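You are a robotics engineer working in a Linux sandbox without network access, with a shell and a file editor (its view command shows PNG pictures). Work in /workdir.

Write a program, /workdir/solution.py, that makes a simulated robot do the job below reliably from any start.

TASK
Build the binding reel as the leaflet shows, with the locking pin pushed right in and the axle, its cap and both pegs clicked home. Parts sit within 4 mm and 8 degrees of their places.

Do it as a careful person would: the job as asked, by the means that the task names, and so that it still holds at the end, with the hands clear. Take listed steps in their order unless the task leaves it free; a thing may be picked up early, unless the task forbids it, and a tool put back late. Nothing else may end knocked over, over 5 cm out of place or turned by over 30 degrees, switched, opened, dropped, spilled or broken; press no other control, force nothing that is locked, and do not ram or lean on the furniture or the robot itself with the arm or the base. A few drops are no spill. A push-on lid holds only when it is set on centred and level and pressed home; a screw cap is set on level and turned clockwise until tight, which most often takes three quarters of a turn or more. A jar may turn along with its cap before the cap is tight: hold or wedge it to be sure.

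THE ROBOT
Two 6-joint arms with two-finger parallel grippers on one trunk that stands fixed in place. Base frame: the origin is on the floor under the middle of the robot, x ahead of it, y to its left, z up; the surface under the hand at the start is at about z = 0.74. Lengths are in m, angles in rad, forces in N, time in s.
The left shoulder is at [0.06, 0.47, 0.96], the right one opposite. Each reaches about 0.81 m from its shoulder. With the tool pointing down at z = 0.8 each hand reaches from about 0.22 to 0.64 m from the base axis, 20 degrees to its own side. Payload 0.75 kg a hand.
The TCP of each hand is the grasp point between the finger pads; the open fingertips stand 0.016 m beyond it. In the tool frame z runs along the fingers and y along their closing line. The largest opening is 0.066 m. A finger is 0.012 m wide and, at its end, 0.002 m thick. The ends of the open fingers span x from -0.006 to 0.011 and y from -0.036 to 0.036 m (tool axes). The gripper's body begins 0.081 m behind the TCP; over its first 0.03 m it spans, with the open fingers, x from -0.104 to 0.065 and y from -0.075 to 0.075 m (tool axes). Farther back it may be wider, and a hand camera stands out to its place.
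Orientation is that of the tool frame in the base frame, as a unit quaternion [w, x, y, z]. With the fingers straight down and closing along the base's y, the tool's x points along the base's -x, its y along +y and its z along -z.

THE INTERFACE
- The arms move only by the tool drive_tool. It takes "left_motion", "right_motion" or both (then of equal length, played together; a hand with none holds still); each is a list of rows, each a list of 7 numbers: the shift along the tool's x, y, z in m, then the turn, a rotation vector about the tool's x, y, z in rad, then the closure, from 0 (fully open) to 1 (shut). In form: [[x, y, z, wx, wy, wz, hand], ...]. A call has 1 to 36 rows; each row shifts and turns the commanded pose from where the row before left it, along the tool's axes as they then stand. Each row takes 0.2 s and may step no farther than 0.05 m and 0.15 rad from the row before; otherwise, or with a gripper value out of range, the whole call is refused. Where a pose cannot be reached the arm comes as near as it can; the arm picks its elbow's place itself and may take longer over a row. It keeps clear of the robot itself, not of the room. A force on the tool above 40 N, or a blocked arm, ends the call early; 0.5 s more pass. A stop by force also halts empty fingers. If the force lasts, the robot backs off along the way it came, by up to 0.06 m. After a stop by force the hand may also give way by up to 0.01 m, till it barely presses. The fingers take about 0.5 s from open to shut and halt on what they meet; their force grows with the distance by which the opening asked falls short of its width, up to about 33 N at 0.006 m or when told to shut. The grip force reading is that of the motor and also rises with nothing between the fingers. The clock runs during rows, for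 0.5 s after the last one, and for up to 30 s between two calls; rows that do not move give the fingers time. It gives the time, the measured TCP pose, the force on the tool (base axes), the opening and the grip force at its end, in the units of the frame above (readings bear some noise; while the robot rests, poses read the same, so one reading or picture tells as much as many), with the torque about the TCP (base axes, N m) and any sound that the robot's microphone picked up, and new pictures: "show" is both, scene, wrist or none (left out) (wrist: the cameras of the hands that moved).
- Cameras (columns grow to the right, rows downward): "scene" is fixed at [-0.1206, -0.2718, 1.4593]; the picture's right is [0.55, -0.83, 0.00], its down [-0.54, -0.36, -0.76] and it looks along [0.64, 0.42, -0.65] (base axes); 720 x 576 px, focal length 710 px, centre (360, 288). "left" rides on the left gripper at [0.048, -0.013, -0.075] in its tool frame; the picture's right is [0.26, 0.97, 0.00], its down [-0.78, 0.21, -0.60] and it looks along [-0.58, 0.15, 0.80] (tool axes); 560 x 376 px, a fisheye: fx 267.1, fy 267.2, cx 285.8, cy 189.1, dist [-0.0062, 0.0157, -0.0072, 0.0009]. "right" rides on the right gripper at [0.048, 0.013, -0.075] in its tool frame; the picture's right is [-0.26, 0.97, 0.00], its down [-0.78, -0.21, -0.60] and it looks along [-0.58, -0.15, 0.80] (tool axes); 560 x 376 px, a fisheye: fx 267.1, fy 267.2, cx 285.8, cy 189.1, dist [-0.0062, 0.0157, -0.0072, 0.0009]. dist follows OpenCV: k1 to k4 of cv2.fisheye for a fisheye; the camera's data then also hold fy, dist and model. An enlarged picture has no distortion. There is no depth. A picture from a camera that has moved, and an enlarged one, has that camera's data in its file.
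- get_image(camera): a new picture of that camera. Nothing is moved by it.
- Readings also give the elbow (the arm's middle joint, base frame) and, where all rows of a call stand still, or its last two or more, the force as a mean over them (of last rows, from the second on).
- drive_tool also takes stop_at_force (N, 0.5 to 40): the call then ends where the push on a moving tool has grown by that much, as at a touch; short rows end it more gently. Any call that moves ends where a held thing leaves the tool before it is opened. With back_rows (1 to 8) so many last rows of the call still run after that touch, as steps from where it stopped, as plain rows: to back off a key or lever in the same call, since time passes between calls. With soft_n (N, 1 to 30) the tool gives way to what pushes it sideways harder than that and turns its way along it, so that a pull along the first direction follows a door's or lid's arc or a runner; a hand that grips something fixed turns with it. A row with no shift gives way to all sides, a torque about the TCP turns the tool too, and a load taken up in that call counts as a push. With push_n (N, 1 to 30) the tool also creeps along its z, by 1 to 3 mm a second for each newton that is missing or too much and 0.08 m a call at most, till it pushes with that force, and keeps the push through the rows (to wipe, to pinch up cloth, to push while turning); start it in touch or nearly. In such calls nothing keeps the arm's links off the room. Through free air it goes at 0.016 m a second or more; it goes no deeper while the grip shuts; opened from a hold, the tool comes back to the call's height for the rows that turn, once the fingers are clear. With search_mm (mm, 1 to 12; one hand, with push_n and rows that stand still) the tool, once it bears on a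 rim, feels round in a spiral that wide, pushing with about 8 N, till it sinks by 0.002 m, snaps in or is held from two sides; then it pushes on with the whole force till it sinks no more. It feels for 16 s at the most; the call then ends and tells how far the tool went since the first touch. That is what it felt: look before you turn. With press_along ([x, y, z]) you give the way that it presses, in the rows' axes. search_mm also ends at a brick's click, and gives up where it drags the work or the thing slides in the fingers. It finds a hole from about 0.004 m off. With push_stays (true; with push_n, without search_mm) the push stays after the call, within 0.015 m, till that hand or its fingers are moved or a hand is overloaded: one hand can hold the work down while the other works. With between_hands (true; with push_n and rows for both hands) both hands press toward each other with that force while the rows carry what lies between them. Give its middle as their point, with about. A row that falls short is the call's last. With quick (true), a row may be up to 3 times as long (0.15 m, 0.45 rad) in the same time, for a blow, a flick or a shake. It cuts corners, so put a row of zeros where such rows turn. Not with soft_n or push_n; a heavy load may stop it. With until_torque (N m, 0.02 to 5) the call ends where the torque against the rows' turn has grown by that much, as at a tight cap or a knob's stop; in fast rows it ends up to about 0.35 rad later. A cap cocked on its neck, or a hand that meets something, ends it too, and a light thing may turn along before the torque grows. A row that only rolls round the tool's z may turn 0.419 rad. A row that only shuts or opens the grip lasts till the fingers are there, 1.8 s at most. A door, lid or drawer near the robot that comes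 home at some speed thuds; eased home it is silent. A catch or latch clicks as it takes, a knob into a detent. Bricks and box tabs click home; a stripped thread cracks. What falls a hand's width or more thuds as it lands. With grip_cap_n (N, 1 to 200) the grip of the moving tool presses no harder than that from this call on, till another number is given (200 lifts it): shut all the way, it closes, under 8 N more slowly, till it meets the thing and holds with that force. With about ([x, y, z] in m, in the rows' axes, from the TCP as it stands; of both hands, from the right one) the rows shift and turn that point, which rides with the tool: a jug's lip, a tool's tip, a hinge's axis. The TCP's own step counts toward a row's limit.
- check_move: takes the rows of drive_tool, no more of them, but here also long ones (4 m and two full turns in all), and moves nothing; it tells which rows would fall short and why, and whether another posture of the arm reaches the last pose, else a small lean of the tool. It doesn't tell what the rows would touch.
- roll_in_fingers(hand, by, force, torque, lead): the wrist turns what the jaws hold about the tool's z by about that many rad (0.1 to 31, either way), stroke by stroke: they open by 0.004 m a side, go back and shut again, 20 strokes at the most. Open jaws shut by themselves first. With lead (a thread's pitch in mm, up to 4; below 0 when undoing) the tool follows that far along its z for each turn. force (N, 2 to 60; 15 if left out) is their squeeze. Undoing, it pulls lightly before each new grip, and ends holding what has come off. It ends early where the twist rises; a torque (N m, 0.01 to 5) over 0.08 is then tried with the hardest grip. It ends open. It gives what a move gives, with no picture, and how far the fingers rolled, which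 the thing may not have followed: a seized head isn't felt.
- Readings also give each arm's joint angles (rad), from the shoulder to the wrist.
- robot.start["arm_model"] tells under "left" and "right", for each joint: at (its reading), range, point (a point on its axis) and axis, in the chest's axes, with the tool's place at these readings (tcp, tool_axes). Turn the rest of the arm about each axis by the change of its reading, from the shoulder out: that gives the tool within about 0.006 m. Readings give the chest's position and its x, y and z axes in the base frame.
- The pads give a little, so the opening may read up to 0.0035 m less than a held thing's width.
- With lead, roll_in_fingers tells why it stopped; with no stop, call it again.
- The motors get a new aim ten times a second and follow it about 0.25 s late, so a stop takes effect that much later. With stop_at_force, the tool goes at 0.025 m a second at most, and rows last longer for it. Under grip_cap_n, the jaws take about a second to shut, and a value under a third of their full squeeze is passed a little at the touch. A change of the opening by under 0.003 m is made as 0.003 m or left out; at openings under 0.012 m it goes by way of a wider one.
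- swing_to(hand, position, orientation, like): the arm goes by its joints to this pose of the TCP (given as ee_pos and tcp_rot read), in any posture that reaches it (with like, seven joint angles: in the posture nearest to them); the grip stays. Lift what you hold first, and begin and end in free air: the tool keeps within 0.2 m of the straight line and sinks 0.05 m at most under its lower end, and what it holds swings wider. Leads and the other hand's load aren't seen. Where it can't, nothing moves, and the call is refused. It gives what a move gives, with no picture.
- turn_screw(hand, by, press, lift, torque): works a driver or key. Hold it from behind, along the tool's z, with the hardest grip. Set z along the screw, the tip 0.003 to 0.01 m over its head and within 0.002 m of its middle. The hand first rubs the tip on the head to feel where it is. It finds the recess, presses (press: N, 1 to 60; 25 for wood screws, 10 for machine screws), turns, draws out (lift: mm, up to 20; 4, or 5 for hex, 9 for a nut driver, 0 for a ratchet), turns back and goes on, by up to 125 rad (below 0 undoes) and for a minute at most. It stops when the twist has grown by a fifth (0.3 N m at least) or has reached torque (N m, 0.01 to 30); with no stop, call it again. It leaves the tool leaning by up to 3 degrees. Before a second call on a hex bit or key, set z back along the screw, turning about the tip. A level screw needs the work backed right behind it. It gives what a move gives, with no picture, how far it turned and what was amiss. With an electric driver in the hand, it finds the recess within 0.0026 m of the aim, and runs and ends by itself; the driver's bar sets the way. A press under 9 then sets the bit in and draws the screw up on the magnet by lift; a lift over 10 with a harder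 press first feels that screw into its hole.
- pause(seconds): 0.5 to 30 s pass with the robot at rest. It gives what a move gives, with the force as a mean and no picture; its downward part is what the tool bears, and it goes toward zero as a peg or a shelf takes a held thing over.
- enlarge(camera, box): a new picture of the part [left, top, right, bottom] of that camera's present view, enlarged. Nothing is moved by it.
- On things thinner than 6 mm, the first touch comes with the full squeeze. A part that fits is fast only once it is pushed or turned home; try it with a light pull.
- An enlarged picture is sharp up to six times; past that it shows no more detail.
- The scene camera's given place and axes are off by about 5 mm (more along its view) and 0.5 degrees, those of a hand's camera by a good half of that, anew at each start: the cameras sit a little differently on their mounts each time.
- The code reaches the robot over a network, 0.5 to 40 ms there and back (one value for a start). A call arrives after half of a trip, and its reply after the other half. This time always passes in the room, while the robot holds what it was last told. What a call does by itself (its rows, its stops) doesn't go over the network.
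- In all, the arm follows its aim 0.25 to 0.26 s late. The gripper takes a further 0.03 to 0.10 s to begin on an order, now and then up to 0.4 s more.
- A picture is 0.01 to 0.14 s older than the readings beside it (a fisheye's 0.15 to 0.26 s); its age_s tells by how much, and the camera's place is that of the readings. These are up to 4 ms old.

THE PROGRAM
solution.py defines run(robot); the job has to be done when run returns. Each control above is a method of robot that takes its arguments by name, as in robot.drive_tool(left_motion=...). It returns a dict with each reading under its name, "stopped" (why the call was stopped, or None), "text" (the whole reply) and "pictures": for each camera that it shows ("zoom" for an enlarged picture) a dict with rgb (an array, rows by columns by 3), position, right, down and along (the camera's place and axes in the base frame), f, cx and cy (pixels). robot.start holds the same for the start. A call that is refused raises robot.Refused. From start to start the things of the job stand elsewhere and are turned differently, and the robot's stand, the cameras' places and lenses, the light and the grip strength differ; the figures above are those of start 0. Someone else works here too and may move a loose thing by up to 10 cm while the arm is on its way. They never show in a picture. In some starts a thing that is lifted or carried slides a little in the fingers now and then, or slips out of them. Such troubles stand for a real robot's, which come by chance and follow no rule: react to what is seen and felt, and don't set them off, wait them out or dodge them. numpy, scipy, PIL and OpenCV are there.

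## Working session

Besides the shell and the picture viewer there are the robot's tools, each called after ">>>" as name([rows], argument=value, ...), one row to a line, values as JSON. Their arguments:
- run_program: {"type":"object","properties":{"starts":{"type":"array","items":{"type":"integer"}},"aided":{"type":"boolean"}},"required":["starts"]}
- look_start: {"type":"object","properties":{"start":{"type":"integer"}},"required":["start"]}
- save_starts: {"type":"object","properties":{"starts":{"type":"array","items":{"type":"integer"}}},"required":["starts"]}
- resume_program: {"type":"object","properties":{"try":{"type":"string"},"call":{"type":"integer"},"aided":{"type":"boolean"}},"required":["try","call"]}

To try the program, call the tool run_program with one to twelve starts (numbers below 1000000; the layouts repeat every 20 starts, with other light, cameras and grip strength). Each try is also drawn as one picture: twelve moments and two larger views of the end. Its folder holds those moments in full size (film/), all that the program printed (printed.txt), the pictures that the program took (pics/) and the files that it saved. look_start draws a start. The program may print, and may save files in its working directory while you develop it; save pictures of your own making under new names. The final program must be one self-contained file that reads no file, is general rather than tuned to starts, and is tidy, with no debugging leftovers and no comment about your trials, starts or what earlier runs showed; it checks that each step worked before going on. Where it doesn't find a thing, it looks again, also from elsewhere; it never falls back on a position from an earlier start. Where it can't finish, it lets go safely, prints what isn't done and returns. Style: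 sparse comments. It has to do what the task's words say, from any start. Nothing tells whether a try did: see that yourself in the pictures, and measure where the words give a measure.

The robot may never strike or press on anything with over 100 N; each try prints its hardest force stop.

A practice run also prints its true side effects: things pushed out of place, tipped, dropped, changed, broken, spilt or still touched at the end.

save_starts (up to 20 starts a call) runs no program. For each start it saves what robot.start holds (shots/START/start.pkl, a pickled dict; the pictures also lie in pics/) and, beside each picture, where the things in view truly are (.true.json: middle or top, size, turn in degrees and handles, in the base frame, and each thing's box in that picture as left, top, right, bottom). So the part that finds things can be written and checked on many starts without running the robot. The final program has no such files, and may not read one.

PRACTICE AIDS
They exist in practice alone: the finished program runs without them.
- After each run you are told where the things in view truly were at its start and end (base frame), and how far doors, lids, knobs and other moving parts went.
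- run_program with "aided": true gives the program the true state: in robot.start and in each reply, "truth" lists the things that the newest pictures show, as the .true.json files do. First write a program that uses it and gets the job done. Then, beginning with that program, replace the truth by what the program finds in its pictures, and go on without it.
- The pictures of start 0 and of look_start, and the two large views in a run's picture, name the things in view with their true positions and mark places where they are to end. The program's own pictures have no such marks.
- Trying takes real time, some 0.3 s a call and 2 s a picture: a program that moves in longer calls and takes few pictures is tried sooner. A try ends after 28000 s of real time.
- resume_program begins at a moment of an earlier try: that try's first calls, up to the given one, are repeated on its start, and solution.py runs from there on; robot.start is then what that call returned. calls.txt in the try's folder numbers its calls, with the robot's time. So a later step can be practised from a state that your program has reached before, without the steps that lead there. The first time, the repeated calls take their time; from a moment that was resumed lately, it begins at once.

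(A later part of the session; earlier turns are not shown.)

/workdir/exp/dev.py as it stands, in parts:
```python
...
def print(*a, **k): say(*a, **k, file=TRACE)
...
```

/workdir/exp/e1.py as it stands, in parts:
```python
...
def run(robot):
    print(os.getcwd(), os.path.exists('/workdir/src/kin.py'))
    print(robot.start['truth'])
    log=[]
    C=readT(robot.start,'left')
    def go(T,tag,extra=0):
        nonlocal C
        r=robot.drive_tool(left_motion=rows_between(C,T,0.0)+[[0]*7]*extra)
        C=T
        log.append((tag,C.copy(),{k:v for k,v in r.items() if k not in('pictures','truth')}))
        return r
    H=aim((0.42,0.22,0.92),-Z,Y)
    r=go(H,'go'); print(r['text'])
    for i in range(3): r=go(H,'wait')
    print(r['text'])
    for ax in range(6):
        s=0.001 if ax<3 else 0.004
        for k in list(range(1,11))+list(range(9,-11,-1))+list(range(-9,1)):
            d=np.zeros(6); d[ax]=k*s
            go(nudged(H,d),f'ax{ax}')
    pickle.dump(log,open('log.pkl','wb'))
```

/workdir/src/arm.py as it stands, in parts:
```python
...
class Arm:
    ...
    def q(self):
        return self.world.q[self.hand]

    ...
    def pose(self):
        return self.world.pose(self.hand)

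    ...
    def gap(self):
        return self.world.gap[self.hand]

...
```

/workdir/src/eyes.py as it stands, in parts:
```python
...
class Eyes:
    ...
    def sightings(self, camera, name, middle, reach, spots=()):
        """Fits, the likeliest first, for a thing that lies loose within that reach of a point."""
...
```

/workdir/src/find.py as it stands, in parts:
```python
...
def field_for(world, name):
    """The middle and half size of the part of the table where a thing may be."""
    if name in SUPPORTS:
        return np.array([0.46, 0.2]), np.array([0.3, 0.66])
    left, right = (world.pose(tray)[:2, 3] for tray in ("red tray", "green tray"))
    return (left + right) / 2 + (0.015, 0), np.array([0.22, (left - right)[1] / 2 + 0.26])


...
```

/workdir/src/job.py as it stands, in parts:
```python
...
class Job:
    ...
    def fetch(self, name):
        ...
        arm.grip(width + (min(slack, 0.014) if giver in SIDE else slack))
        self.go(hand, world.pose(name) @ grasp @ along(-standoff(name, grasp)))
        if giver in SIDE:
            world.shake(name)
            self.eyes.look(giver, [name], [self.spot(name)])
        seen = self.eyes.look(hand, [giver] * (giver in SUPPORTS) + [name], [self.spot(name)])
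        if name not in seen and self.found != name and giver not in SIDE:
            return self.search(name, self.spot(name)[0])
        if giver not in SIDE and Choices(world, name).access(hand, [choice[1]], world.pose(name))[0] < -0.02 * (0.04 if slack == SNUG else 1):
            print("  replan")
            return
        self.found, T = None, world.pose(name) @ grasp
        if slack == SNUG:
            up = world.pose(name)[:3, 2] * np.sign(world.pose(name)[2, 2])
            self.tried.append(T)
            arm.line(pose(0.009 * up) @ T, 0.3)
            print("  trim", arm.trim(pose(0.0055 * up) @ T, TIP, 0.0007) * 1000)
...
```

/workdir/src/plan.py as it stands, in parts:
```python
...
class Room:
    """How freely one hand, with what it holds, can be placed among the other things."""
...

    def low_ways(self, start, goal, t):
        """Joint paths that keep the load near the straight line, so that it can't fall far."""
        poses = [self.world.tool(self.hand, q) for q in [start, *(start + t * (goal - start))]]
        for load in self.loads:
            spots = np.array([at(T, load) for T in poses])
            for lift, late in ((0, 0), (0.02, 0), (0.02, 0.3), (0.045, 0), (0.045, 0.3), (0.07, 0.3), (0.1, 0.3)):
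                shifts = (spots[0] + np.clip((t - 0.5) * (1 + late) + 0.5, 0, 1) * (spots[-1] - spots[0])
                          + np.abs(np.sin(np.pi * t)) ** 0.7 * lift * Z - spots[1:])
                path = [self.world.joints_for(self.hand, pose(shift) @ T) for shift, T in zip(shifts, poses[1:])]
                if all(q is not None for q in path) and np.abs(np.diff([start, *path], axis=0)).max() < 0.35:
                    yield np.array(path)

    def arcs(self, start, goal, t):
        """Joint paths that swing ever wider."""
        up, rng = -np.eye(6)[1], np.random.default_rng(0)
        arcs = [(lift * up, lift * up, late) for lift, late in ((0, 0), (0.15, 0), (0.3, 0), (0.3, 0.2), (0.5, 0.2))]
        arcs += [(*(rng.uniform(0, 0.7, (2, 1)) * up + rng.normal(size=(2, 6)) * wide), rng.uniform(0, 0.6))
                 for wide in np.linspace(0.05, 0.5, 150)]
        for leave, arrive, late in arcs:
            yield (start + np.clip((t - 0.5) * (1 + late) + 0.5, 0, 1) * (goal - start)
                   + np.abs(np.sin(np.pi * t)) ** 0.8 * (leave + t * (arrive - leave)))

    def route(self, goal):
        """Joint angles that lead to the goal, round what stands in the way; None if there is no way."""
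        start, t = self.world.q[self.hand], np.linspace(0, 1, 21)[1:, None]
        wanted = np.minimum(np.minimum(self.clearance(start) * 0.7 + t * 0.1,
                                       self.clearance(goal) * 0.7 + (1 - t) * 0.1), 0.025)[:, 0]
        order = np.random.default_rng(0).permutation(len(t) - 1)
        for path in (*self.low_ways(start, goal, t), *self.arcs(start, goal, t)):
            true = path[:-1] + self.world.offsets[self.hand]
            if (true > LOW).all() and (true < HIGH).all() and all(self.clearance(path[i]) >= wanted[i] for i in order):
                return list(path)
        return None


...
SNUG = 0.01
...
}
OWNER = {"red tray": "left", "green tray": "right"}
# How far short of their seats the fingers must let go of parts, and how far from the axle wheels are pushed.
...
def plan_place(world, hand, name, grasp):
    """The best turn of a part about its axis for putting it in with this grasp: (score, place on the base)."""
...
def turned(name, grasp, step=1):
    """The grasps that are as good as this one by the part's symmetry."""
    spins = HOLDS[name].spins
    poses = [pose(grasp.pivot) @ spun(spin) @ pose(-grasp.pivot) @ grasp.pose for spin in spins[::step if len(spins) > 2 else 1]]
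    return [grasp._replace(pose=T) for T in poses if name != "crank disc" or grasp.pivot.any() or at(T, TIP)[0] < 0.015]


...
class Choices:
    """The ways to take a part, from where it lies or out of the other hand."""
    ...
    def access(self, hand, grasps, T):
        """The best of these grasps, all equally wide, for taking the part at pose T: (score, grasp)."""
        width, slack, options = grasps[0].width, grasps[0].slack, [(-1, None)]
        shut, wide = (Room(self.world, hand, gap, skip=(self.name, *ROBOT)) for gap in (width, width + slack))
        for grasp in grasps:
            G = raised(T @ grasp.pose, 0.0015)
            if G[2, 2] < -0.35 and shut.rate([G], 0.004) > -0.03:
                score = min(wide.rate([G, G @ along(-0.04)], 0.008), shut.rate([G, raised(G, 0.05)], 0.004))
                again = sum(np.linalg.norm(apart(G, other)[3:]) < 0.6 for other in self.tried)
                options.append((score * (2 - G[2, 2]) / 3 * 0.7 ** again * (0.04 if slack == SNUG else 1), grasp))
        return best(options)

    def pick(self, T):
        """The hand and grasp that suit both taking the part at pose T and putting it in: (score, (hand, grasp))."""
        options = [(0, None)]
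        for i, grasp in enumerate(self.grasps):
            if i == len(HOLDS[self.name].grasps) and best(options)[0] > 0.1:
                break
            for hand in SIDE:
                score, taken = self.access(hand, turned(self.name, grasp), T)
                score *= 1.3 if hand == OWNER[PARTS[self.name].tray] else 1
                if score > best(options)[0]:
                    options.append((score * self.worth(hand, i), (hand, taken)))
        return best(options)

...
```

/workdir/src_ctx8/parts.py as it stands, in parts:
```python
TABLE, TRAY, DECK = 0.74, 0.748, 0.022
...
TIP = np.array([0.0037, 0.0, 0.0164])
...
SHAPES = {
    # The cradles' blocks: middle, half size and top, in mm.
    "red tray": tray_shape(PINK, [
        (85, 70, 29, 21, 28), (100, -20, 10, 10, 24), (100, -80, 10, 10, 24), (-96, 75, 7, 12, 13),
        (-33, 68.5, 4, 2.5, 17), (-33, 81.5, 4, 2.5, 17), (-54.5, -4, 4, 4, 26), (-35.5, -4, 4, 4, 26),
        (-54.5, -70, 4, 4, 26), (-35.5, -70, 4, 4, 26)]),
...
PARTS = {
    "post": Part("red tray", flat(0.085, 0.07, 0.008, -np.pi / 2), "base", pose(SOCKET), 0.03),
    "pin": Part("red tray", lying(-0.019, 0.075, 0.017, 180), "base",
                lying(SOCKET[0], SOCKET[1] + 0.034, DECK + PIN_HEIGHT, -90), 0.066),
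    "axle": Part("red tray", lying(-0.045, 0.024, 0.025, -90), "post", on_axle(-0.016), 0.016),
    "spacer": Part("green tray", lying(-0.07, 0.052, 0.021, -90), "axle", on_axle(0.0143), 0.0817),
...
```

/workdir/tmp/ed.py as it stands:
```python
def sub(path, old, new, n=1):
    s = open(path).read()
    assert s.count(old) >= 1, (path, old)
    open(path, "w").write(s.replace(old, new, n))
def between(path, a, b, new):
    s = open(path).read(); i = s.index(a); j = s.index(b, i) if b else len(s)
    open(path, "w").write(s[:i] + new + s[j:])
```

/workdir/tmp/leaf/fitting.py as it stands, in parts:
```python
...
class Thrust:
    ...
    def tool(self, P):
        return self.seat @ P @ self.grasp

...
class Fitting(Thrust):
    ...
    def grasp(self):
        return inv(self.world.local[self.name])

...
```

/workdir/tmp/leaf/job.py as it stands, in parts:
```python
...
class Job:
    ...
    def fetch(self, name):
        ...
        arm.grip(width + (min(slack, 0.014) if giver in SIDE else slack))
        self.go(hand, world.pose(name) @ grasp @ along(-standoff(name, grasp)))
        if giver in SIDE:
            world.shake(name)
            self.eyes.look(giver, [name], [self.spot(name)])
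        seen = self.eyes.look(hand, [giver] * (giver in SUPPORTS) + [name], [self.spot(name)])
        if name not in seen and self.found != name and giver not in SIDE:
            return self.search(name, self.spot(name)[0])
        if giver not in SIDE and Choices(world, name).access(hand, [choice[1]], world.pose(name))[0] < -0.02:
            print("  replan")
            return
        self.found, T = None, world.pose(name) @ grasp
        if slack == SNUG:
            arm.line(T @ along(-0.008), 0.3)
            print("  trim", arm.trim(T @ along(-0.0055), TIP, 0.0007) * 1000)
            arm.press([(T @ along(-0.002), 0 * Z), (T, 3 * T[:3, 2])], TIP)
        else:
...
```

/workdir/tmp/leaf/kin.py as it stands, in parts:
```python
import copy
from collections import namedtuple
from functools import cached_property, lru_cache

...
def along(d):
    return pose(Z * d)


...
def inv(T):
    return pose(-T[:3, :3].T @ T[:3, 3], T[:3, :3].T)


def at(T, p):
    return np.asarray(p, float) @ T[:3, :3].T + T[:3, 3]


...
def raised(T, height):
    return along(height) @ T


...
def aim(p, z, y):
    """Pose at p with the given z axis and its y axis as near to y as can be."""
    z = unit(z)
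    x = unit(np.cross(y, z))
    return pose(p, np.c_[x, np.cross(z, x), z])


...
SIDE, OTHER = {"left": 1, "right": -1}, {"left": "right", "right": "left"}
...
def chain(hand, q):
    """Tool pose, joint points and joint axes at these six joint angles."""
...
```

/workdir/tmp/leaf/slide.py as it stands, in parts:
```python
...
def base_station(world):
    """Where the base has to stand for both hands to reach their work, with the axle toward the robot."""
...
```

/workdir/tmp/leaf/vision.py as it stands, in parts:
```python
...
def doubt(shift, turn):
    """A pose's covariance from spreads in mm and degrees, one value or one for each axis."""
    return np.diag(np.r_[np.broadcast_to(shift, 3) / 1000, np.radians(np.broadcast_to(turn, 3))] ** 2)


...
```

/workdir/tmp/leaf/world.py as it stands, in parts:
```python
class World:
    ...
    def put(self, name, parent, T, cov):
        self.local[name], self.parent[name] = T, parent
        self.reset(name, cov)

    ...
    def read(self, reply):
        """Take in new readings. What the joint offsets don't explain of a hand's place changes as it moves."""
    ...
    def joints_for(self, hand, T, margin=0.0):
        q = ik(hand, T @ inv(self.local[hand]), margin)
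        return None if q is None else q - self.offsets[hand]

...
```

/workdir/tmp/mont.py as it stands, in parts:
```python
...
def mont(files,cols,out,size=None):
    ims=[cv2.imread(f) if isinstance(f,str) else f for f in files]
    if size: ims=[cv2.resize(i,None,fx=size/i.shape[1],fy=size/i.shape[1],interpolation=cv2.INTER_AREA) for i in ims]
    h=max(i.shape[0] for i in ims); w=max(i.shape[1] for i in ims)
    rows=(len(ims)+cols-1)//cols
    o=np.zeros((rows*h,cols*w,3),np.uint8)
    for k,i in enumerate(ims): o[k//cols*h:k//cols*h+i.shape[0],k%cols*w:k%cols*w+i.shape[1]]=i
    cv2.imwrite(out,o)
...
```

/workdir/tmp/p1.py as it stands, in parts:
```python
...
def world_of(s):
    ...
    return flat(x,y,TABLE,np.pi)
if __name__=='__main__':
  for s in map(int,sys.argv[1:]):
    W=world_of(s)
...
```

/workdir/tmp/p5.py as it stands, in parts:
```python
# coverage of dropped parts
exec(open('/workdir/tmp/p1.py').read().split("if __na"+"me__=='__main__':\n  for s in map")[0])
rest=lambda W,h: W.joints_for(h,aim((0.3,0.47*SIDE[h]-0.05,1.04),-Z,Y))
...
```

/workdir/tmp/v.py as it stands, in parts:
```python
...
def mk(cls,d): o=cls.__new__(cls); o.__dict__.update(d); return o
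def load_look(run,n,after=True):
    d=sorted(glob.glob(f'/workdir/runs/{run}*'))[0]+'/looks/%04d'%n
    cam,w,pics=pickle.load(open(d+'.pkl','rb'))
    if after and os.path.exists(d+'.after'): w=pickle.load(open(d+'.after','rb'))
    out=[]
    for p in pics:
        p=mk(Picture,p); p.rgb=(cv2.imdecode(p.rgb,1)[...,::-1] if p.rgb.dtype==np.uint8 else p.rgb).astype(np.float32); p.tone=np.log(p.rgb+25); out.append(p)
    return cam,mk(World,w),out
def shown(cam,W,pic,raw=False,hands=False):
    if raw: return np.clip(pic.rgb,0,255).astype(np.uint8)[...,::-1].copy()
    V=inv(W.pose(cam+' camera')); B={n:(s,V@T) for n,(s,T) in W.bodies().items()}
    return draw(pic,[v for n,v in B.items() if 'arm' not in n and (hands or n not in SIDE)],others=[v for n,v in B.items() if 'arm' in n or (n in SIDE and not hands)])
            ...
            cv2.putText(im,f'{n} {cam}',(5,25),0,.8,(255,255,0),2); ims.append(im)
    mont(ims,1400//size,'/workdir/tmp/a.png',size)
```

```bash
cd /workdir; cat > tmp/e.py <<'EOF'
exec(open('tmp/ed.py').read())
P,J='src/plan.py','src/job.py'
sub(P,''' * 0.7 ** again * (0.04 if slack == SNUG else 1), grasp))''',''' * 0.7 ** again, grasp))''')
sub(P,'''                score *= 1.3 if hand == OWNER[PARTS[self.name].tray] else 1
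''','''                score *= (1.3 if hand == OWNER[PARTS[self.name].tray] else 1) * (0.2 if grasp.slack == SNUG else 1)
''')
sub(J,''' < -0.02 * (0.04 if slack == SNUG else 1):''',''' < -0.02:''')
sub(P,'''    return [grasp._replace(pose=T) for T in poses if name != "crank disc" or grasp.pivot.any() or at(T, TIP)[0] < 0.015]
''','''    if name == "crank disc":
        poses = [T for T in poses if (T[0, 2] < 0.1 if grasp.pivot.any() else at(T, TIP)[0] < 0.015)]
    return [grasp._replace(pose=T) for T in poses]
''')
EOF
python3 tmp/e.py
cat > tmp/p6.py <<'EOF'
# nominal carries: how high and far the load goes
exec(open('/workdir/tmp/p1.py').read().split("if __na"+"me__=='__main__':\n  for s in map")[0])
rest=lambda W,h: W.joints_for(h,aim((0.3,0.47*SIDE[h]-0.05,1.04),-Z,Y))
for s in map(int,sys.argv[1:]):
    W=world_of(s); W.local['base']=base_station(W); print('L',s,'tray x',W.pose('red tray')[0,3].round(2))
    for n,p in PARTS.items():
        for h in SIDE: W.q[h]=rest(W,h)
        sc,(h,G)=Choices(W,n).pick(W.pose(n)); s2,place=plan_place(W,h,n,G)
        W.q[h]=W.joints_for(h,raised(W.pose(n)@G.pose,.05)); W.gap[h]=G.width; W.put(n,h,inv(G.pose),doubt(1,1))
        goal=W.joints_for(h,W.pose('base')@place@along(p.stroke+.03)@G.pose); out=''
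        for low in (0,1):
            R=Room(W,h); t=time.time()
            if not low: R.loads=[]
            path=R.route(goal); P=np.array([at(W.tool(h,q)@W.local[n],SHAPES[n].middle) for q in [W.q[h],*path]])
            out+=f' | z {P[0,2]-TABLE:.2f} {P[:,2].max()-TABLE:.2f} {P[-1,2]-TABLE:.2f} x {P[:,0].min():.2f} {P[:,0].max():.2f} len {np.linalg.norm(np.diff(P,axis=0),axis=1).sum():.2f} dq {np.abs(np.diff(path,axis=0)).max():.2f} {time.time()-t:.1f}s'
        print(f'{n:11s}{h[0]}',out,flush=True)
        W.put(n,'base',p.place,doubt(1,1)); W.gap[h]=.066
EOF
(python3 tmp/p6.py 0 > tmp/o1.txt 2>&1 & python3 tmp/p6.py 12 > tmp/o2.txt 2>&1; wait); cat tmp/o1.txt tmp/o2.txt
```

```text
L 0 tray x 0.49
post       l  | z 0.12 0.22 0.14 x 0.53 0.63 len 0.58 dq 0.05 0.1s | z 0.12 0.18 0.14 x 0.53 0.58 len 0.56 dq 0.12 0.2s
pin        l  | z 0.07 0.14 0.04 x 0.43 0.58 len 0.51 dq 0.06 0.2s | z 0.07 0.08 0.04 x 0.43 0.54 len 0.43 dq 0.10 0.2s
axle       l  | z 0.07 0.24 0.12 x 0.43 0.51 len 0.57 dq 0.07 0.3s | z 0.07 0.12 0.12 x 0.43 0.45 len 0.41 dq 0.06 0.2s
spacer     r  | z 0.07 0.27 0.12 x 0.39 0.44 len 0.41 dq 0.18 0.2s | z 0.07 0.15 0.12 x 0.39 0.42 len 0.25 dq 0.20 0.4s
plain disc r  | z 0.11 0.16 0.12 x 0.36 0.57 len 0.33 dq 0.13 0.2s | z 0.11 0.16 0.12 x 0.36 0.57 len 0.33 dq 0.13 0.3s
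roll       r  | z 0.10 0.26 0.12 x 0.38 0.57 len 0.48 dq 0.10 0.2s | z 0.10 0.26 0.12 x 0.38 0.57 len 0.48 dq 0.10 0.4s
crank disc r  | z 0.11 0.27 0.12 x 0.37 0.57 len 0.53 dq 0.11 0.2s | z 0.11 0.27 0.12 x 0.37 0.57 len 0.53 dq 0.11 0.4s
cap        r  | z 0.07 0.22 0.12 x 0.39 0.49 len 0.52 dq 0.20 0.1s | z 0.07 0.12 0.12 x 0.39 0.42 len 0.28 dq 0.28 0.1s
first peg  l  | z 0.09 0.16 0.08 x 0.50 0.60 len 0.40 dq 0.04 0.1s | z 0.09 0.16 0.08 x 0.50 0.60 len 0.40 dq 0.04 0.2s
second peg l  | z 0.09 0.09 0.08 x 0.45 0.59 len 0.31 dq 0.03 0.1s | z 0.09 0.09 0.08 x 0.45 0.59 len 0.30 dq 0.03 0.1s
bar        l  | z 0.06 0.15 0.10 x 0.48 0.55 len 0.36 dq 0.04 0.1s | z 0.06 0.10 0.10 x 0.48 0.52 len 0.31 dq 0.07 0.1s
L 12 tray x 0.49
post       l  | z 0.12 0.21 0.14 x 0.51 0.61 len 0.53 dq 0.04 0.1s | z 0.12 0.18 0.14 x 0.51 0.58 len 0.52 dq 0.09 0.2s
pin        l  | z 0.07 0.13 0.04 x 0.43 0.54 len 0.45 dq 0.05 0.1s | z 0.07 0.08 0.04 x 0.43 0.51 len 0.38 dq 0.06 0.2s
axle       l  | z 0.07 0.12 0.12 x 0.40 0.45 len 0.39 dq 0.19 0.1s | z 0.07 0.12 0.12 x 0.42 0.45 len 0.38 dq 0.20 0.2s
spacer     l  | z 0.07 0.24 0.12 x 0.37 0.42 len 0.37 dq 0.16 0.1s | z 0.07 0.17 0.12 x 0.37 0.42 len 0.26 dq 0.21 0.2s
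plain disc l  | z 0.11 0.35 0.12 x 0.35 0.56 len 0.60 dq 0.32 0.8s | z 0.11 0.35 0.12 x 0.35 0.56 len 0.60 dq 0.32 1.1s
roll       r  | z 0.10 0.14 0.12 x 0.35 0.56 len 0.33 dq 0.13 0.2s | z 0.10 0.14 0.12 x 0.35 0.56 len 0.33 dq 0.13 0.2s
crank disc r  | z 0.11 0.36 0.12 x 0.35 0.57 len 0.70 dq 0.14 0.2s | z 0.11 0.36 0.12 x 0.35 0.57 len 0.70 dq 0.14 0.4s
cap        r  | z 0.07 0.28 0.12 x 0.37 0.44 len 0.47 dq 0.20 0.2s | z 0.07 0.15 0.12 x 0.37 0.42 len 0.28 dq 0.23 0.4s
first peg  l  | z 0.09 0.16 0.08 x 0.48 0.60 len 0.37 dq 0.03 0.1s | z 0.09 0.13 0.08 x 0.48 0.59 len 0.34 dq 0.04 0.2s
second peg l  | z 0.09 0.23 0.08 x 0.43 0.60 len 0.44 dq 0.06 0.2s | z 0.09 0.09 0.08 x 0.43 0.59 len 0.29 dq 0.03 0.1s
bar        l  | z 0.06 0.23 0.10 x 0.45 0.55 len 0.45 dq 0.07 0.1s | z 0.06 0.11 0.10 x 0.45 0.52 len 0.30 dq 0.05 0.1s
```

```bash
cd /workdir; cat > tmp/e.py <<'EOF'
exec(open('tmp/ed.py').read())
P,J='src/plan.py','src/job.py'
between(P,'    def low_ways','    def arcs','''    def low_ways(self, start, goal, t):
        """Joint paths that keep the load low and near the straight line, so that it can't fall far."""
        rng = np.random.default_rng(0)
        for load, size in product(self.loads, np.linspace(0, 0.12, 80)):
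            turning, shifting = (np.clip((t - 0.5) * (1 + late) + 0.5, 0, 1) for late in rng.uniform(0, 0.4, 2))
            poses = [self.world.tool(self.hand, q) for q in [start, *(start + turning * (goal - start))]]
            spots, (leave, arrive) = np.array([at(T, load) for T in poses]), size * rng.uniform((-1, -1, 0), (0.3, 1, 1), (2, 3))
            shifts = (spots[0] + shifting * (spots[-1] - spots[0]) - spots[1:]
                      + np.abs(np.sin(np.pi * t)) ** 0.7 * (leave + t * (arrive - leave)))
            path = [self.world.joints_for(self.hand, pose(shift) @ T) for shift, T in zip(shifts, poses[1:])]
            if all(q is not None for q in path) and np.abs(np.diff([start, *path], axis=0)).max() < 0.35:
                yield np.array(path)

''')
sub(P,'for path in (*self.low_ways(start, goal, t), *self.arcs(start, goal, t)):','for path in itertools.chain(self.low_ways(start, goal, t), self.arcs(start, goal, t)):')
sub(P,'in product(','in itertools.product(')
sub('src/kin.py','import copy\n','import copy\nimport itertools\n')
EOF
python3 tmp/e.py
(python3 tmp/p6.py 0 3 > tmp/o1.txt 2>&1 & python3 tmp/p6.py 12 9 > tmp/o2.txt 2>&1; wait); cat tmp/o1.txt tmp/o2.txt
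```

```text
L 0 tray x 0.49
post       l  | z 0.12 0.22 0.14 x 0.53 0.63 len 0.58 dq 0.05 0.1s | z 0.12 0.17 0.14 x 0.52 0.58 len 0.55 dq 0.15 1.3s
pin        l  | z 0.07 0.14 0.04 x 0.43 0.58 len 0.51 dq 0.06 0.2s | z 0.07 0.08 0.04 x 0.43 0.54 len 0.46 dq 0.12 1.3s
axle       l  | z 0.07 0.24 0.12 x 0.43 0.51 len 0.57 dq 0.07 0.2s | z 0.07 0.12 0.12 x 0.43 0.45 len 0.41 dq 0.09 0.1s
spacer     r  | z 0.07 0.27 0.12 x 0.39 0.44 len 0.41 dq 0.18 0.2s | z 0.07 0.12 0.12 x 0.38 0.42 len 0.21 dq 0.22 0.8s
plain disc r  | z 0.11 0.16 0.12 x 0.36 0.57 len 0.33 dq 0.13 0.1s | z 0.11 0.17 0.12 x 0.38 0.57 len 0.31 dq 0.24 1.5s
roll       r  | z 0.10 0.26 0.12 x 0.38 0.57 len 0.48 dq 0.10 0.2s | z 0.10 0.16 0.12 x 0.37 0.57 len 0.36 dq 0.14 1.5s
crank disc r  | z 0.11 0.27 0.12 x 0.37 0.57 len 0.53 dq 0.11 0.1s | z 0.11 0.17 0.12 x 0.37 0.57 len 0.43 dq 0.19 1.9s
cap        r  | z 0.07 0.22 0.12 x 0.39 0.49 len 0.52 dq 0.20 0.2s | z 0.07 0.12 0.12 x 0.38 0.42 len 0.29 dq 0.33 0.5s
first peg  l  | z 0.09 0.16 0.08 x 0.50 0.60 len 0.40 dq 0.04 0.1s | z 0.09 0.10 0.08 x 0.49 0.59 len 0.37 dq 0.06 0.9s
second peg l  | z 0.09 0.09 0.08 x 0.45 0.59 len 0.31 dq 0.03 0.1s | z 0.09 0.09 0.08 x 0.45 0.59 len 0.30 dq 0.05 0.2s
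bar        l  | z 0.06 0.15 0.10 x 0.48 0.55 len 0.36 dq 0.04 0.1s | z 0.06 0.11 0.10 x 0.48 0.52 len 0.32 dq 0.08 0.7s
L 3 tray x 0.49
post       l  | z 0.12 0.21 0.14 x 0.52 0.62 len 0.56 dq 0.05 0.1s | z 0.12 0.17 0.14 x 0.51 0.58 len 0.54 dq 0.12 1.3s
pin        l  | z 0.07 0.13 0.04 x 0.43 0.57 len 0.50 dq 0.06 0.2s | z 0.07 0.08 0.04 x 0.43 0.53 len 0.46 dq 0.11 1.4s
axle       l  | z 0.07 0.24 0.12 x 0.42 0.50 len 0.57 dq 0.07 0.2s | z 0.07 0.12 0.12 x 0.42 0.44 len 0.40 dq 0.08 0.1s
spacer     r  | z 0.07 0.21 0.12 x 0.38 0.47 len 0.38 dq 0.16 0.2s | z 0.07 0.12 0.12 x 0.38 0.41 len 0.20 dq 0.31 0.8s
plain disc r  | z 0.11 0.25 0.12 x 0.34 0.56 len 0.43 dq 0.13 0.2s | z 0.11 0.16 0.12 x 0.37 0.56 len 0.31 dq 0.22 1.5s
roll       r  | z 0.10 0.15 0.12 x 0.35 0.56 len 0.36 dq 0.14 0.2s | z 0.10 0.16 0.12 x 0.36 0.56 len 0.36 dq 0.26 1.5s
crank disc r  | z 0.11 0.27 0.12 x 0.36 0.56 len 0.53 dq 0.11 0.1s | z 0.11 0.17 0.12 x 0.36 0.56 len 0.42 dq 0.19 1.8s
cap        r  | z 0.07 0.22 0.12 x 0.38 0.48 len 0.49 dq 0.20 0.2s | z 0.07 0.12 0.12 x 0.37 0.41 len 0.28 dq 0.33 0.5s
first peg  l  | z 0.09 0.16 0.08 x 0.50 0.59 len 0.39 dq 0.03 0.1s | z 0.09 0.11 0.08 x 0.49 0.58 len 0.35 dq 0.05 1.6s
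second peg l  | z 0.09 0.09 0.08 x 0.44 0.58 len 0.29 dq 0.03 0.1s | z 0.09 0.09 0.08 x 0.44 0.58 len 0.29 dq 0.05 0.2s
bar        l  | z 0.06 0.15 0.10 x 0.47 0.54 len 0.35 dq 0.04 0.1s | z 0.06 0.11 0.10 x 0.47 0.51 len 0.31 dq 0.07 0.7s
L 12 tray x 0.49
post       l  | z 0.12 0.21 0.14 x 0.51 0.61 len 0.53 dq 0.04 0.1s | z 0.12 0.14 0.14 x 0.50 0.58 len 0.50 dq 0.10 0.8s
pin        l  | z 0.07 0.13 0.04 x 0.43 0.54 len 0.45 dq 0.05 0.2s | z 0.07 0.08 0.04 x 0.43 0.51 len 0.41 dq 0.08 1.0s
axle       l  | z 0.07 0.12 0.12 x 0.40 0.45 len 0.39 dq 0.19 0.1s | z 0.07 0.12 0.12 x 0.42 0.45 len 0.38 dq 0.25 0.1s
spacer     l  | z 0.07 0.24 0.12 x 0.37 0.42 len 0.37 dq 0.16 0.1s | z 0.07 0.15 0.12 x 0.36 0.42 len 0.25 dq 0.18 1.0s
plain disc l  | z 0.11 0.35 0.12 x 0.35 0.56 len 0.60 dq 0.32 1.0s | z 0.11 0.20 0.12 x 0.36 0.56 len 0.32 dq 0.27 2.7s
roll       r  | z 0.10 0.14 0.12 x 0.35 0.56 len 0.33 dq 0.13 0.1s | z 0.10 0.15 0.12 x 0.35 0.56 len 0.32 dq 0.25 1.0s
crank disc r  | z 0.11 0.36 0.12 x 0.35 0.57 len 0.70 dq 0.14 0.2s | z 0.11 0.17 0.12 x 0.35 0.57 len 0.41 dq 0.22 1.6s
cap        r  | z 0.07 0.28 0.12 x 0.37 0.44 len 0.47 dq 0.20 0.1s | z 0.07 0.12 0.12 x 0.37 0.42 len 0.26 dq 0.29 0.1s
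first peg  l  | z 0.09 0.16 0.08 x 0.48 0.60 len 0.37 dq 0.03 0.1s | z 0.09 0.10 0.08 x 0.47 0.59 len 0.35 dq 0.06 0.8s
second peg l  | z 0.09 0.23 0.08 x 0.43 0.60 len 0.44 dq 0.06 0.2s | z 0.09 0.09 0.08 x 0.43 0.59 len 0.29 dq 0.06 0.1s
bar        l  | z 0.06 0.23 0.10 x 0.45 0.55 len 0.45 dq 0.07 0.2s | z 0.06 0.10 0.10 x 0.45 0.52 len 0.30 dq 0.07 0.8s
L 9 tray x 0.44
post       l  | z 0.12 0.21 0.14 x 0.46 0.57 len 0.54 dq 0.05 0.1s | z 0.12 0.14 0.14 x 0.45 0.53 len 0.51 dq 0.10 0.8s
pin        l  | z 0.07 0.12 0.04 x 0.38 0.51 len 0.47 dq 0.05 0.2s | z 0.07 0.07 0.04 x 0.38 0.46 len 0.40 dq 0.09 1.0s
axle       l  | z 0.07 0.22 0.12 x 0.37 0.46 len 0.54 dq 0.07 0.2s | z 0.07 0.12 0.12 x 0.37 0.40 len 0.39 dq 0.08 0.1s
spacer     r  | z 0.07 0.22 0.12 x 0.32 0.42 len 0.37 dq 0.16 0.2s | z 0.07 0.22 0.12 x 0.32 0.42 len 0.37 dq 0.16 2.9s
plain disc l  | z 0.11 0.34 0.12 x 0.30 0.52 len 0.59 dq 0.32 1.0s | z 0.11 0.20 0.12 x 0.32 0.52 len 0.33 dq 0.27 2.8s
roll       r  | z 0.10 0.25 0.12 x 0.32 0.52 len 0.44 dq 0.11 0.1s | z 0.10 0.15 0.12 x 0.30 0.52 len 0.33 dq 0.19 1.3s
crank disc r  | z 0.11 0.28 0.12 x 0.32 0.52 len 0.55 dq 0.10 0.2s | z 0.11 0.16 0.12 x 0.30 0.51 len 0.39 dq 0.13 1.6s
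cap        r  | z 0.07 0.28 0.12 x 0.32 0.39 len 0.46 dq 0.12 0.1s | z 0.07 0.12 0.12 x 0.32 0.37 len 0.26 dq 0.16 0.1s
first peg  l  | z 0.09 0.15 0.08 x 0.43 0.55 len 0.38 dq 0.03 0.1s | z 0.09 0.10 0.08 x 0.42 0.54 len 0.36 dq 0.06 0.9s
second peg l  | z 0.09 0.21 0.08 x 0.38 0.55 len 0.43 dq 0.06 0.2s | z 0.09 0.09 0.08 x 0.38 0.54 len 0.30 dq 0.06 0.1s
bar        l  | z 0.06 0.39 0.10 x 0.41 0.52 len 0.78 dq 0.16 0.4s | z 0.06 0.10 0.10 x 0.40 0.47 len 0.34 dq 0.07 0.8s
```

```bash
cd /workdir; grep -n "find . \(roll\|crank\)" runs/041*/trace.txt | cut -c1-220 | head -40; cat tmp/f1.py
```

```text
runs/041_start63/trace.txt:271: #571 find s crank disc True 0.81/0.73/129 [ 548. -154.  757.] 0.81/0.73/130 [ 547. -154.  758.] 0.80/0.71/128 [ 547. -154.  757.] true [0.546, -0.15, 0.76] 158
runs/041_start63/trace.txt:273: #579 find r crank disc True 0.85/0.77/570 [ 546. -154.  761.] 0.85/0.78/573 [ 546. -154.  761.] 0.85/0.77/571 [ 546. -154.  761.] true [0.546, -0.15, 0.76] 158
runs/041_start70/trace.txt:256: #520 find s roll False true [0.435, 0.005, 0.78] 28
runs/041_start70/trace.txt:257: #524 find r roll True 0.64/0.41/56 [425.   4. 768.] true [0.435, 0.005, 0.78] 28
runs/041_start70/trace.txt:259: #530 find r roll False true [0.435, 0.005, 0.78] 28
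runs/041_start70/trace.txt:261: #536 find r roll False true [0.435, 0.005, 0.78] 28
runs/041_start70/trace.txt:262: #539 find r roll True 0.75/0.33/69 [423.   3. 774.] true [0.435, 0.005, 0.78] 28
runs/041_start70/trace.txt:263: #542 find r roll True 0.60/0.41/34 [424.   3. 764.] true [0.435, 0.005, 0.78] 28
runs/041_start70/trace.txt:264: #545 find r roll False true [0.435, 0.005, 0.78] 28
runs/041_start70/trace.txt:265: #549 find r roll False true [0.435, 0.005, 0.78] 28
runs/041_start70/trace.txt:266: #552 find r roll False true [0.435, 0.005, 0.78] 28
runs/041_start70/trace.txt:267: #557 find l roll True 0.55/0.31/42 [426.  13. 786.] 0.53/0.31/38 [427.  -1. 770.] 0.51/0.26/40 [426.  12. 785.] true [0.435, 0.005, 0.78] 28
runs/041_start70/trace.txt:268: #560 find r roll False true [0.435, 0.005, 0.78] 28
runs/041_start70/trace.txt:269: #564 find l roll False true [0.435, 0.005, 0.78] 28
runs/041_start70/trace.txt:270: #567 find r roll False true [0.435, 0.005, 0.78] 28
runs/041_start70/trace.txt:271: #570 find l roll False true [0.435, 0.005, 0.78] 28
runs/041_start70/trace.txt:272: #573 find l roll False true [0.435, 0.005, 0.78] 28
runs/041_start70/trace.txt:273: #576 find l roll False true [0.435, 0.005, 0.78] 28
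runs/041_start70/trace.txt:274: #579 find l roll False true [0.435, 0.005, 0.78] 28
runs/041_start75/trace.txt:251: #529 find s roll False true [0.332, 0.09, 0.8] 90
runs/041_start75/trace.txt:252: #533 find l roll True 0.55/0.46/53 [328.  91. 801.] 0.53/0.25/46 [327.  92. 781.] 0.51/0.25/46 [327.  92. 781.] true [0.332, 0.09, 0.8] 90
runs/041_start75/trace.txt:254: #539 find l roll True 0.60/0.29/223 [328.  91. 801.] 0.58/0.29/221 [328.  91. 801.] true [0.332, 0.09, 0.8] 90
runs/041_start75/trace.txt:256: #545 find l roll True 0.70/0.49/469 [327.  91. 801.] 0.65/0.49/453 [327.  90. 802.] true [0.332, 0.09, 0.8] 90
runs/041_start75/trace.txt:295: #626 find s crank disc False true [0.468, 0.011, 0.773] 9
runs/041_start75/trace.txt:296: #631 find r crank disc True 0.95/0.94/158 [465.  15. 748.] 0.93/0.92/171 [465.  14. 749.] 0.94/0.94/182 [465.  10. 774.] true [0.468, 0.011, 0.773] 9
runs/041_start75/trace.txt:298: #638 find r crank disc True 0.95/0.91/725 [463.   9. 773.] 0.94/0.90/741 [463.   9. 773.] 0.94/0.90/700 [463.   9. 773.] true [0.468, 0.011, 0.773] 9
runs/041_start75/trace.txt:306: #654 find s crank disc False true [0.471, 0.013, 0.773] 9
runs/041_start75/trace.txt:307: #658 find r crank disc True 0.82/0.67/126 [466.  16. 752.] 0.83/0.68/127 [466.  16. 752.] 0.82/0.68/139 [467.  13. 777.] true [0.471, 0.013, 0.773] 9
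runs/041_start75/trace.txt:309: #664 find r crank disc True 0.95/0.91/706 [467.  15. 748.] 0.95/0.91/707 [467.  11. 773.] 0.94/0.91/751 [467.  11. 773.] true [0.471, 0.013, 0.773] 9
runs/041_start75/trace.txt:317: #686 find s crank disc False true [0.477, 0.015, 0.773] 9
runs/041_start75/trace.txt:318: #690 find r crank disc True 0.83/0.71/143 [474.  18. 749.] 0.81/0.67/140 [473.  18. 750.] 0.81/0.68/140 [473.  18. 751.] true [0.477, 0.015, 0.773] 9
runs/041_start75/trace.txt:320: #696 find r crank disc True 0.94/0.90/670 [473.  13. 773.] 0.94/0.90/715 [473.  13. 773.] 0.93/0.90/716 [473.  13. 773.] true [0.477, 0.015, 0.773] 9
runs/041_start75/trace.txt:328: #720 find s crank disc False true [0.483, 0.017, 0.774] 9
runs/041_start75/trace.txt:329: #724 find r crank disc True 0.86/0.76/142 [479.  19. 750.] 0.88/0.76/124 [479.  13. 770.] 0.83/0.72/138 [479.  19. 749.] true [0.483, 0.017, 0.774] 9
runs/041_start75/trace.txt:331: #730 find r crank disc True 0.95/0.92/699 [478.  15. 774.] 0.95/0.93/699 [479.  19. 748.] 0.94/0.92/742 [478.  15. 774.] true [0.483, 0.017, 0.774] 9
# features of true and false candidates
exec(open('/workdir/tmp/v.py').read().split("if __na"+"me__")[0])
C=json.load(open('/workdir/tmp/cases.json'))
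def cands(c):
    cam,W,pics=load_look(c['run'],c['n'],False); name=c['name']
    close=len(pics)>1 or W.pose(name)[2,3]>0 and cam!='scene' and np.linalg.norm(W.pose(cam+' camera')[:3,3]-W.pose(name)[:3,3])<.24
    middle,reach=(at(W.pose(name),SHAPES[name].middle)[:2],(.025,.025)) if close else field_for(W,name)
    if close and c['truth']:
        t=min(c['truth'],key=lambda t:np.linalg.norm(np.array(t[:2])-middle))
    view=inv(W.pose(cam+' camera')); others={o:(s,view@T) for o,(s,T) in W.bodies().items() if o!=name}; out=[]
    for score,T in likely_poses(W,cam,pics[0],name,middle,reach):
        seen=fit(pics,SHAPES[name],view@T,carried(doubt(4,7),pose(SHAPES[name].middle)),list(others.values()))
        if not seen: continue
        p=at(inv(view)@seen.pose,SHAPES[name].middle); eye=inv(view)[:3,3]
        err=min([np.linalg.norm(np.cross(unit(p-eye),np.array(t)-eye)) for t in c['truth']]+[1])
        out.append((err,score,seen.share,seen.firm,seen.support,coloured(pics[-1],SHAPES[name],seen.pose,list(others.values())),*p))
    return close,np.array(out)
if __name__=='__main__':
  from multiprocessing import Pool
  sel=[c for c in C if c['name'] in sys.argv[1].split(',') and (len(sys.argv)<3 or any(c['run'].startswith(a) for a in sys.argv[2:]))]
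  sel=[c for i,c in enumerate(sel) if sum(d['run']==c['run'] and d['name']==c['name'] for d in sel[:i])<8]
  with Pool(2) as P:
    for c,(close,o) in zip(sel,P.imap(cands,sel)):
        if not len(o): print(c['run'],c['n'],'none'); continue
        f=lambda r:'sc%.2f sh%.2f f%.2f n%3.0f c%.2f'%tuple(r[1:6])
        key=lambda r:r[1]*r[2]**2*(r[3]+.05)*r[5]
        t=[r for r in o if r[0]<.014]; w=[r for r in o if r[0]>.02]
        print(c['run'][:3]+c['run'][-2:],c['n'],c['cam'],'C' if close else ' ',c['name'][:6],'T',f(max(t,key=key)) if t else '-'*30,'| F',(f(r:=max(w,key=key))+' %.2f %.2f'%tuple(r[6:8])) if w else '',flush=True)
```

```bash
cd /workdir; cat > tmp/f10.py <<'EOF'
# usage: run:look:name[:c]  -> sightings with the present code, overlay of the best
exec(open('/workdir/tmp/v.py').read().split("if __na"+"me__")[0])
ims=[]
for a in sys.argv[1:]:
    run,n,name=a.split(':')[:3]; name=name.replace('_',' ')
    cam,W,pics=load_look(run,int(n),False); E=mk(Eyes,dict(world=W)); E.shoot=lambda *a:pics
    close=len(pics)>1
    middle,reach=(at(W.pose(name),SHAPES[name].middle)[:2],np.full(2,.025+.3*(SHAPES[name].radius*1.1+.008))) if close else field_for(W,name)
    t=time.time(); S=E.sightings(cam,name,middle,reach); V=W.pose(cam+' camera')
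    print(a,cam,close,'%.0fs'%(time.time()-t),*[f"{f.share:.2f}/{f.firm:.2f}/{f.support:.0f} {(at(V @ f.pose, SHAPES[name].middle) * 1000).round()} z{(V@f.pose)[:3,2]} |" for f in S[:3]],flush=True)
    if S:
        W.put(name,None,V@S[0].pose,doubt(1,1))
    im=shown(cam,W,pics[-1]); r=shown(cam,W,pics[-1],True); m=cv2.dilate((im!=r).any(2).astype(np.uint8),np.ones((2,2)))>0
    g=cv2.dilate(((im[...,1]==255)&(im[...,0]==0)).astype(np.uint8),np.ones((2,2)))>0; r[m]=(255,0,255); r[g]=(0,255,0); ims.append(r)
mont(ims,3,'/workdir/tmp/a.png',460)
EOF
rm -f tmp/a.png; python3 tmp/f10.py 041_start70:520:roll 041_start70:524:roll 041_start70:530:roll 041_start70:536:roll 041_start75:626:crank_disc 041_start75:631:crank_disc 041_start75:638:crank_disc 041_start75:664:crank_disc 041_start63:579:crank_disc
```

```text
041_start70:520:roll scene False 21s 0.72/0.27/63 [621. 672. 784.] z[-0.53 -0.84 -0.08] |
041_start70:524:roll right False 6s 0.89/0.79/119 [426.   5. 781.] z[-0.4  -0.24  0.89] | 0.86/0.74/116 [426.   5. 781.] z[-0.4  -0.23  0.89] | 0.74/0.49/87 [425.   6. 777.] z[-0.3  -0.28  0.91] |
041_start70:530:roll right True 3s 0.85/0.75/513 [427.   7. 781.] z[-0.4  -0.24  0.88] | 0.85/0.74/512 [427.   7. 781.] z[-0.4  -0.24  0.88] | 0.74/0.57/466 [427.   7. 780.] z[-0.41 -0.24  0.88] |
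041_start70:536:roll right True 4s 0.84/0.75/510 [428.   6. 780.] z[-0.37 -0.24  0.9 ] | 0.83/0.72/507 [428.   6. 780.] z[-0.37 -0.24  0.9 ] | 0.80/0.72/501 [427.   6. 781.] z[-0.37 -0.24  0.9 ] |
041_start75:626:crank_disc scene False 24s
041_start75:631:crank_disc right False 28s 0.95/0.93/159 [465.  14. 748.] z[ 0.04  0.3  -0.95] | 0.91/0.86/174 [465.  14. 749.] z[ 0.09  0.2  -0.98] | 0.89/0.83/176 [464.  13. 749.] z[-0.11  0.11 -0.99] |
041_start75:638:crank_disc right True 7s 0.95/0.91/705 [464.  13. 747.] z[ 0.02  0.15 -0.99] | 0.83/0.79/757 [463.   9. 773.] z[-0.02 -0.15  0.99] | 0.79/0.69/728 [463.   9. 773.] z[-0.02 -0.15  0.99] |
041_start75:664:crank_disc right True 7s 0.94/0.91/706 [467.  15. 748.] z[ 0.02  0.15 -0.99] | 0.95/0.91/707 [467.  15. 748.] z[ 0.02  0.15 -0.99] | 0.86/0.83/774 [467.  11. 773.] z[-0.02 -0.15  0.99] |
041_start63:579:crank_disc right True 7s 0.84/0.76/570 [ 546. -154.  761.] z[ 0.36 -0.13 -0.92] | 0.85/0.77/570 [ 546. -154.  761.] z[ 0.36 -0.13 -0.92] | 0.85/0.76/572 [ 546. -154.  761.] z[ 0.36 -0.13 -0.92] |
```

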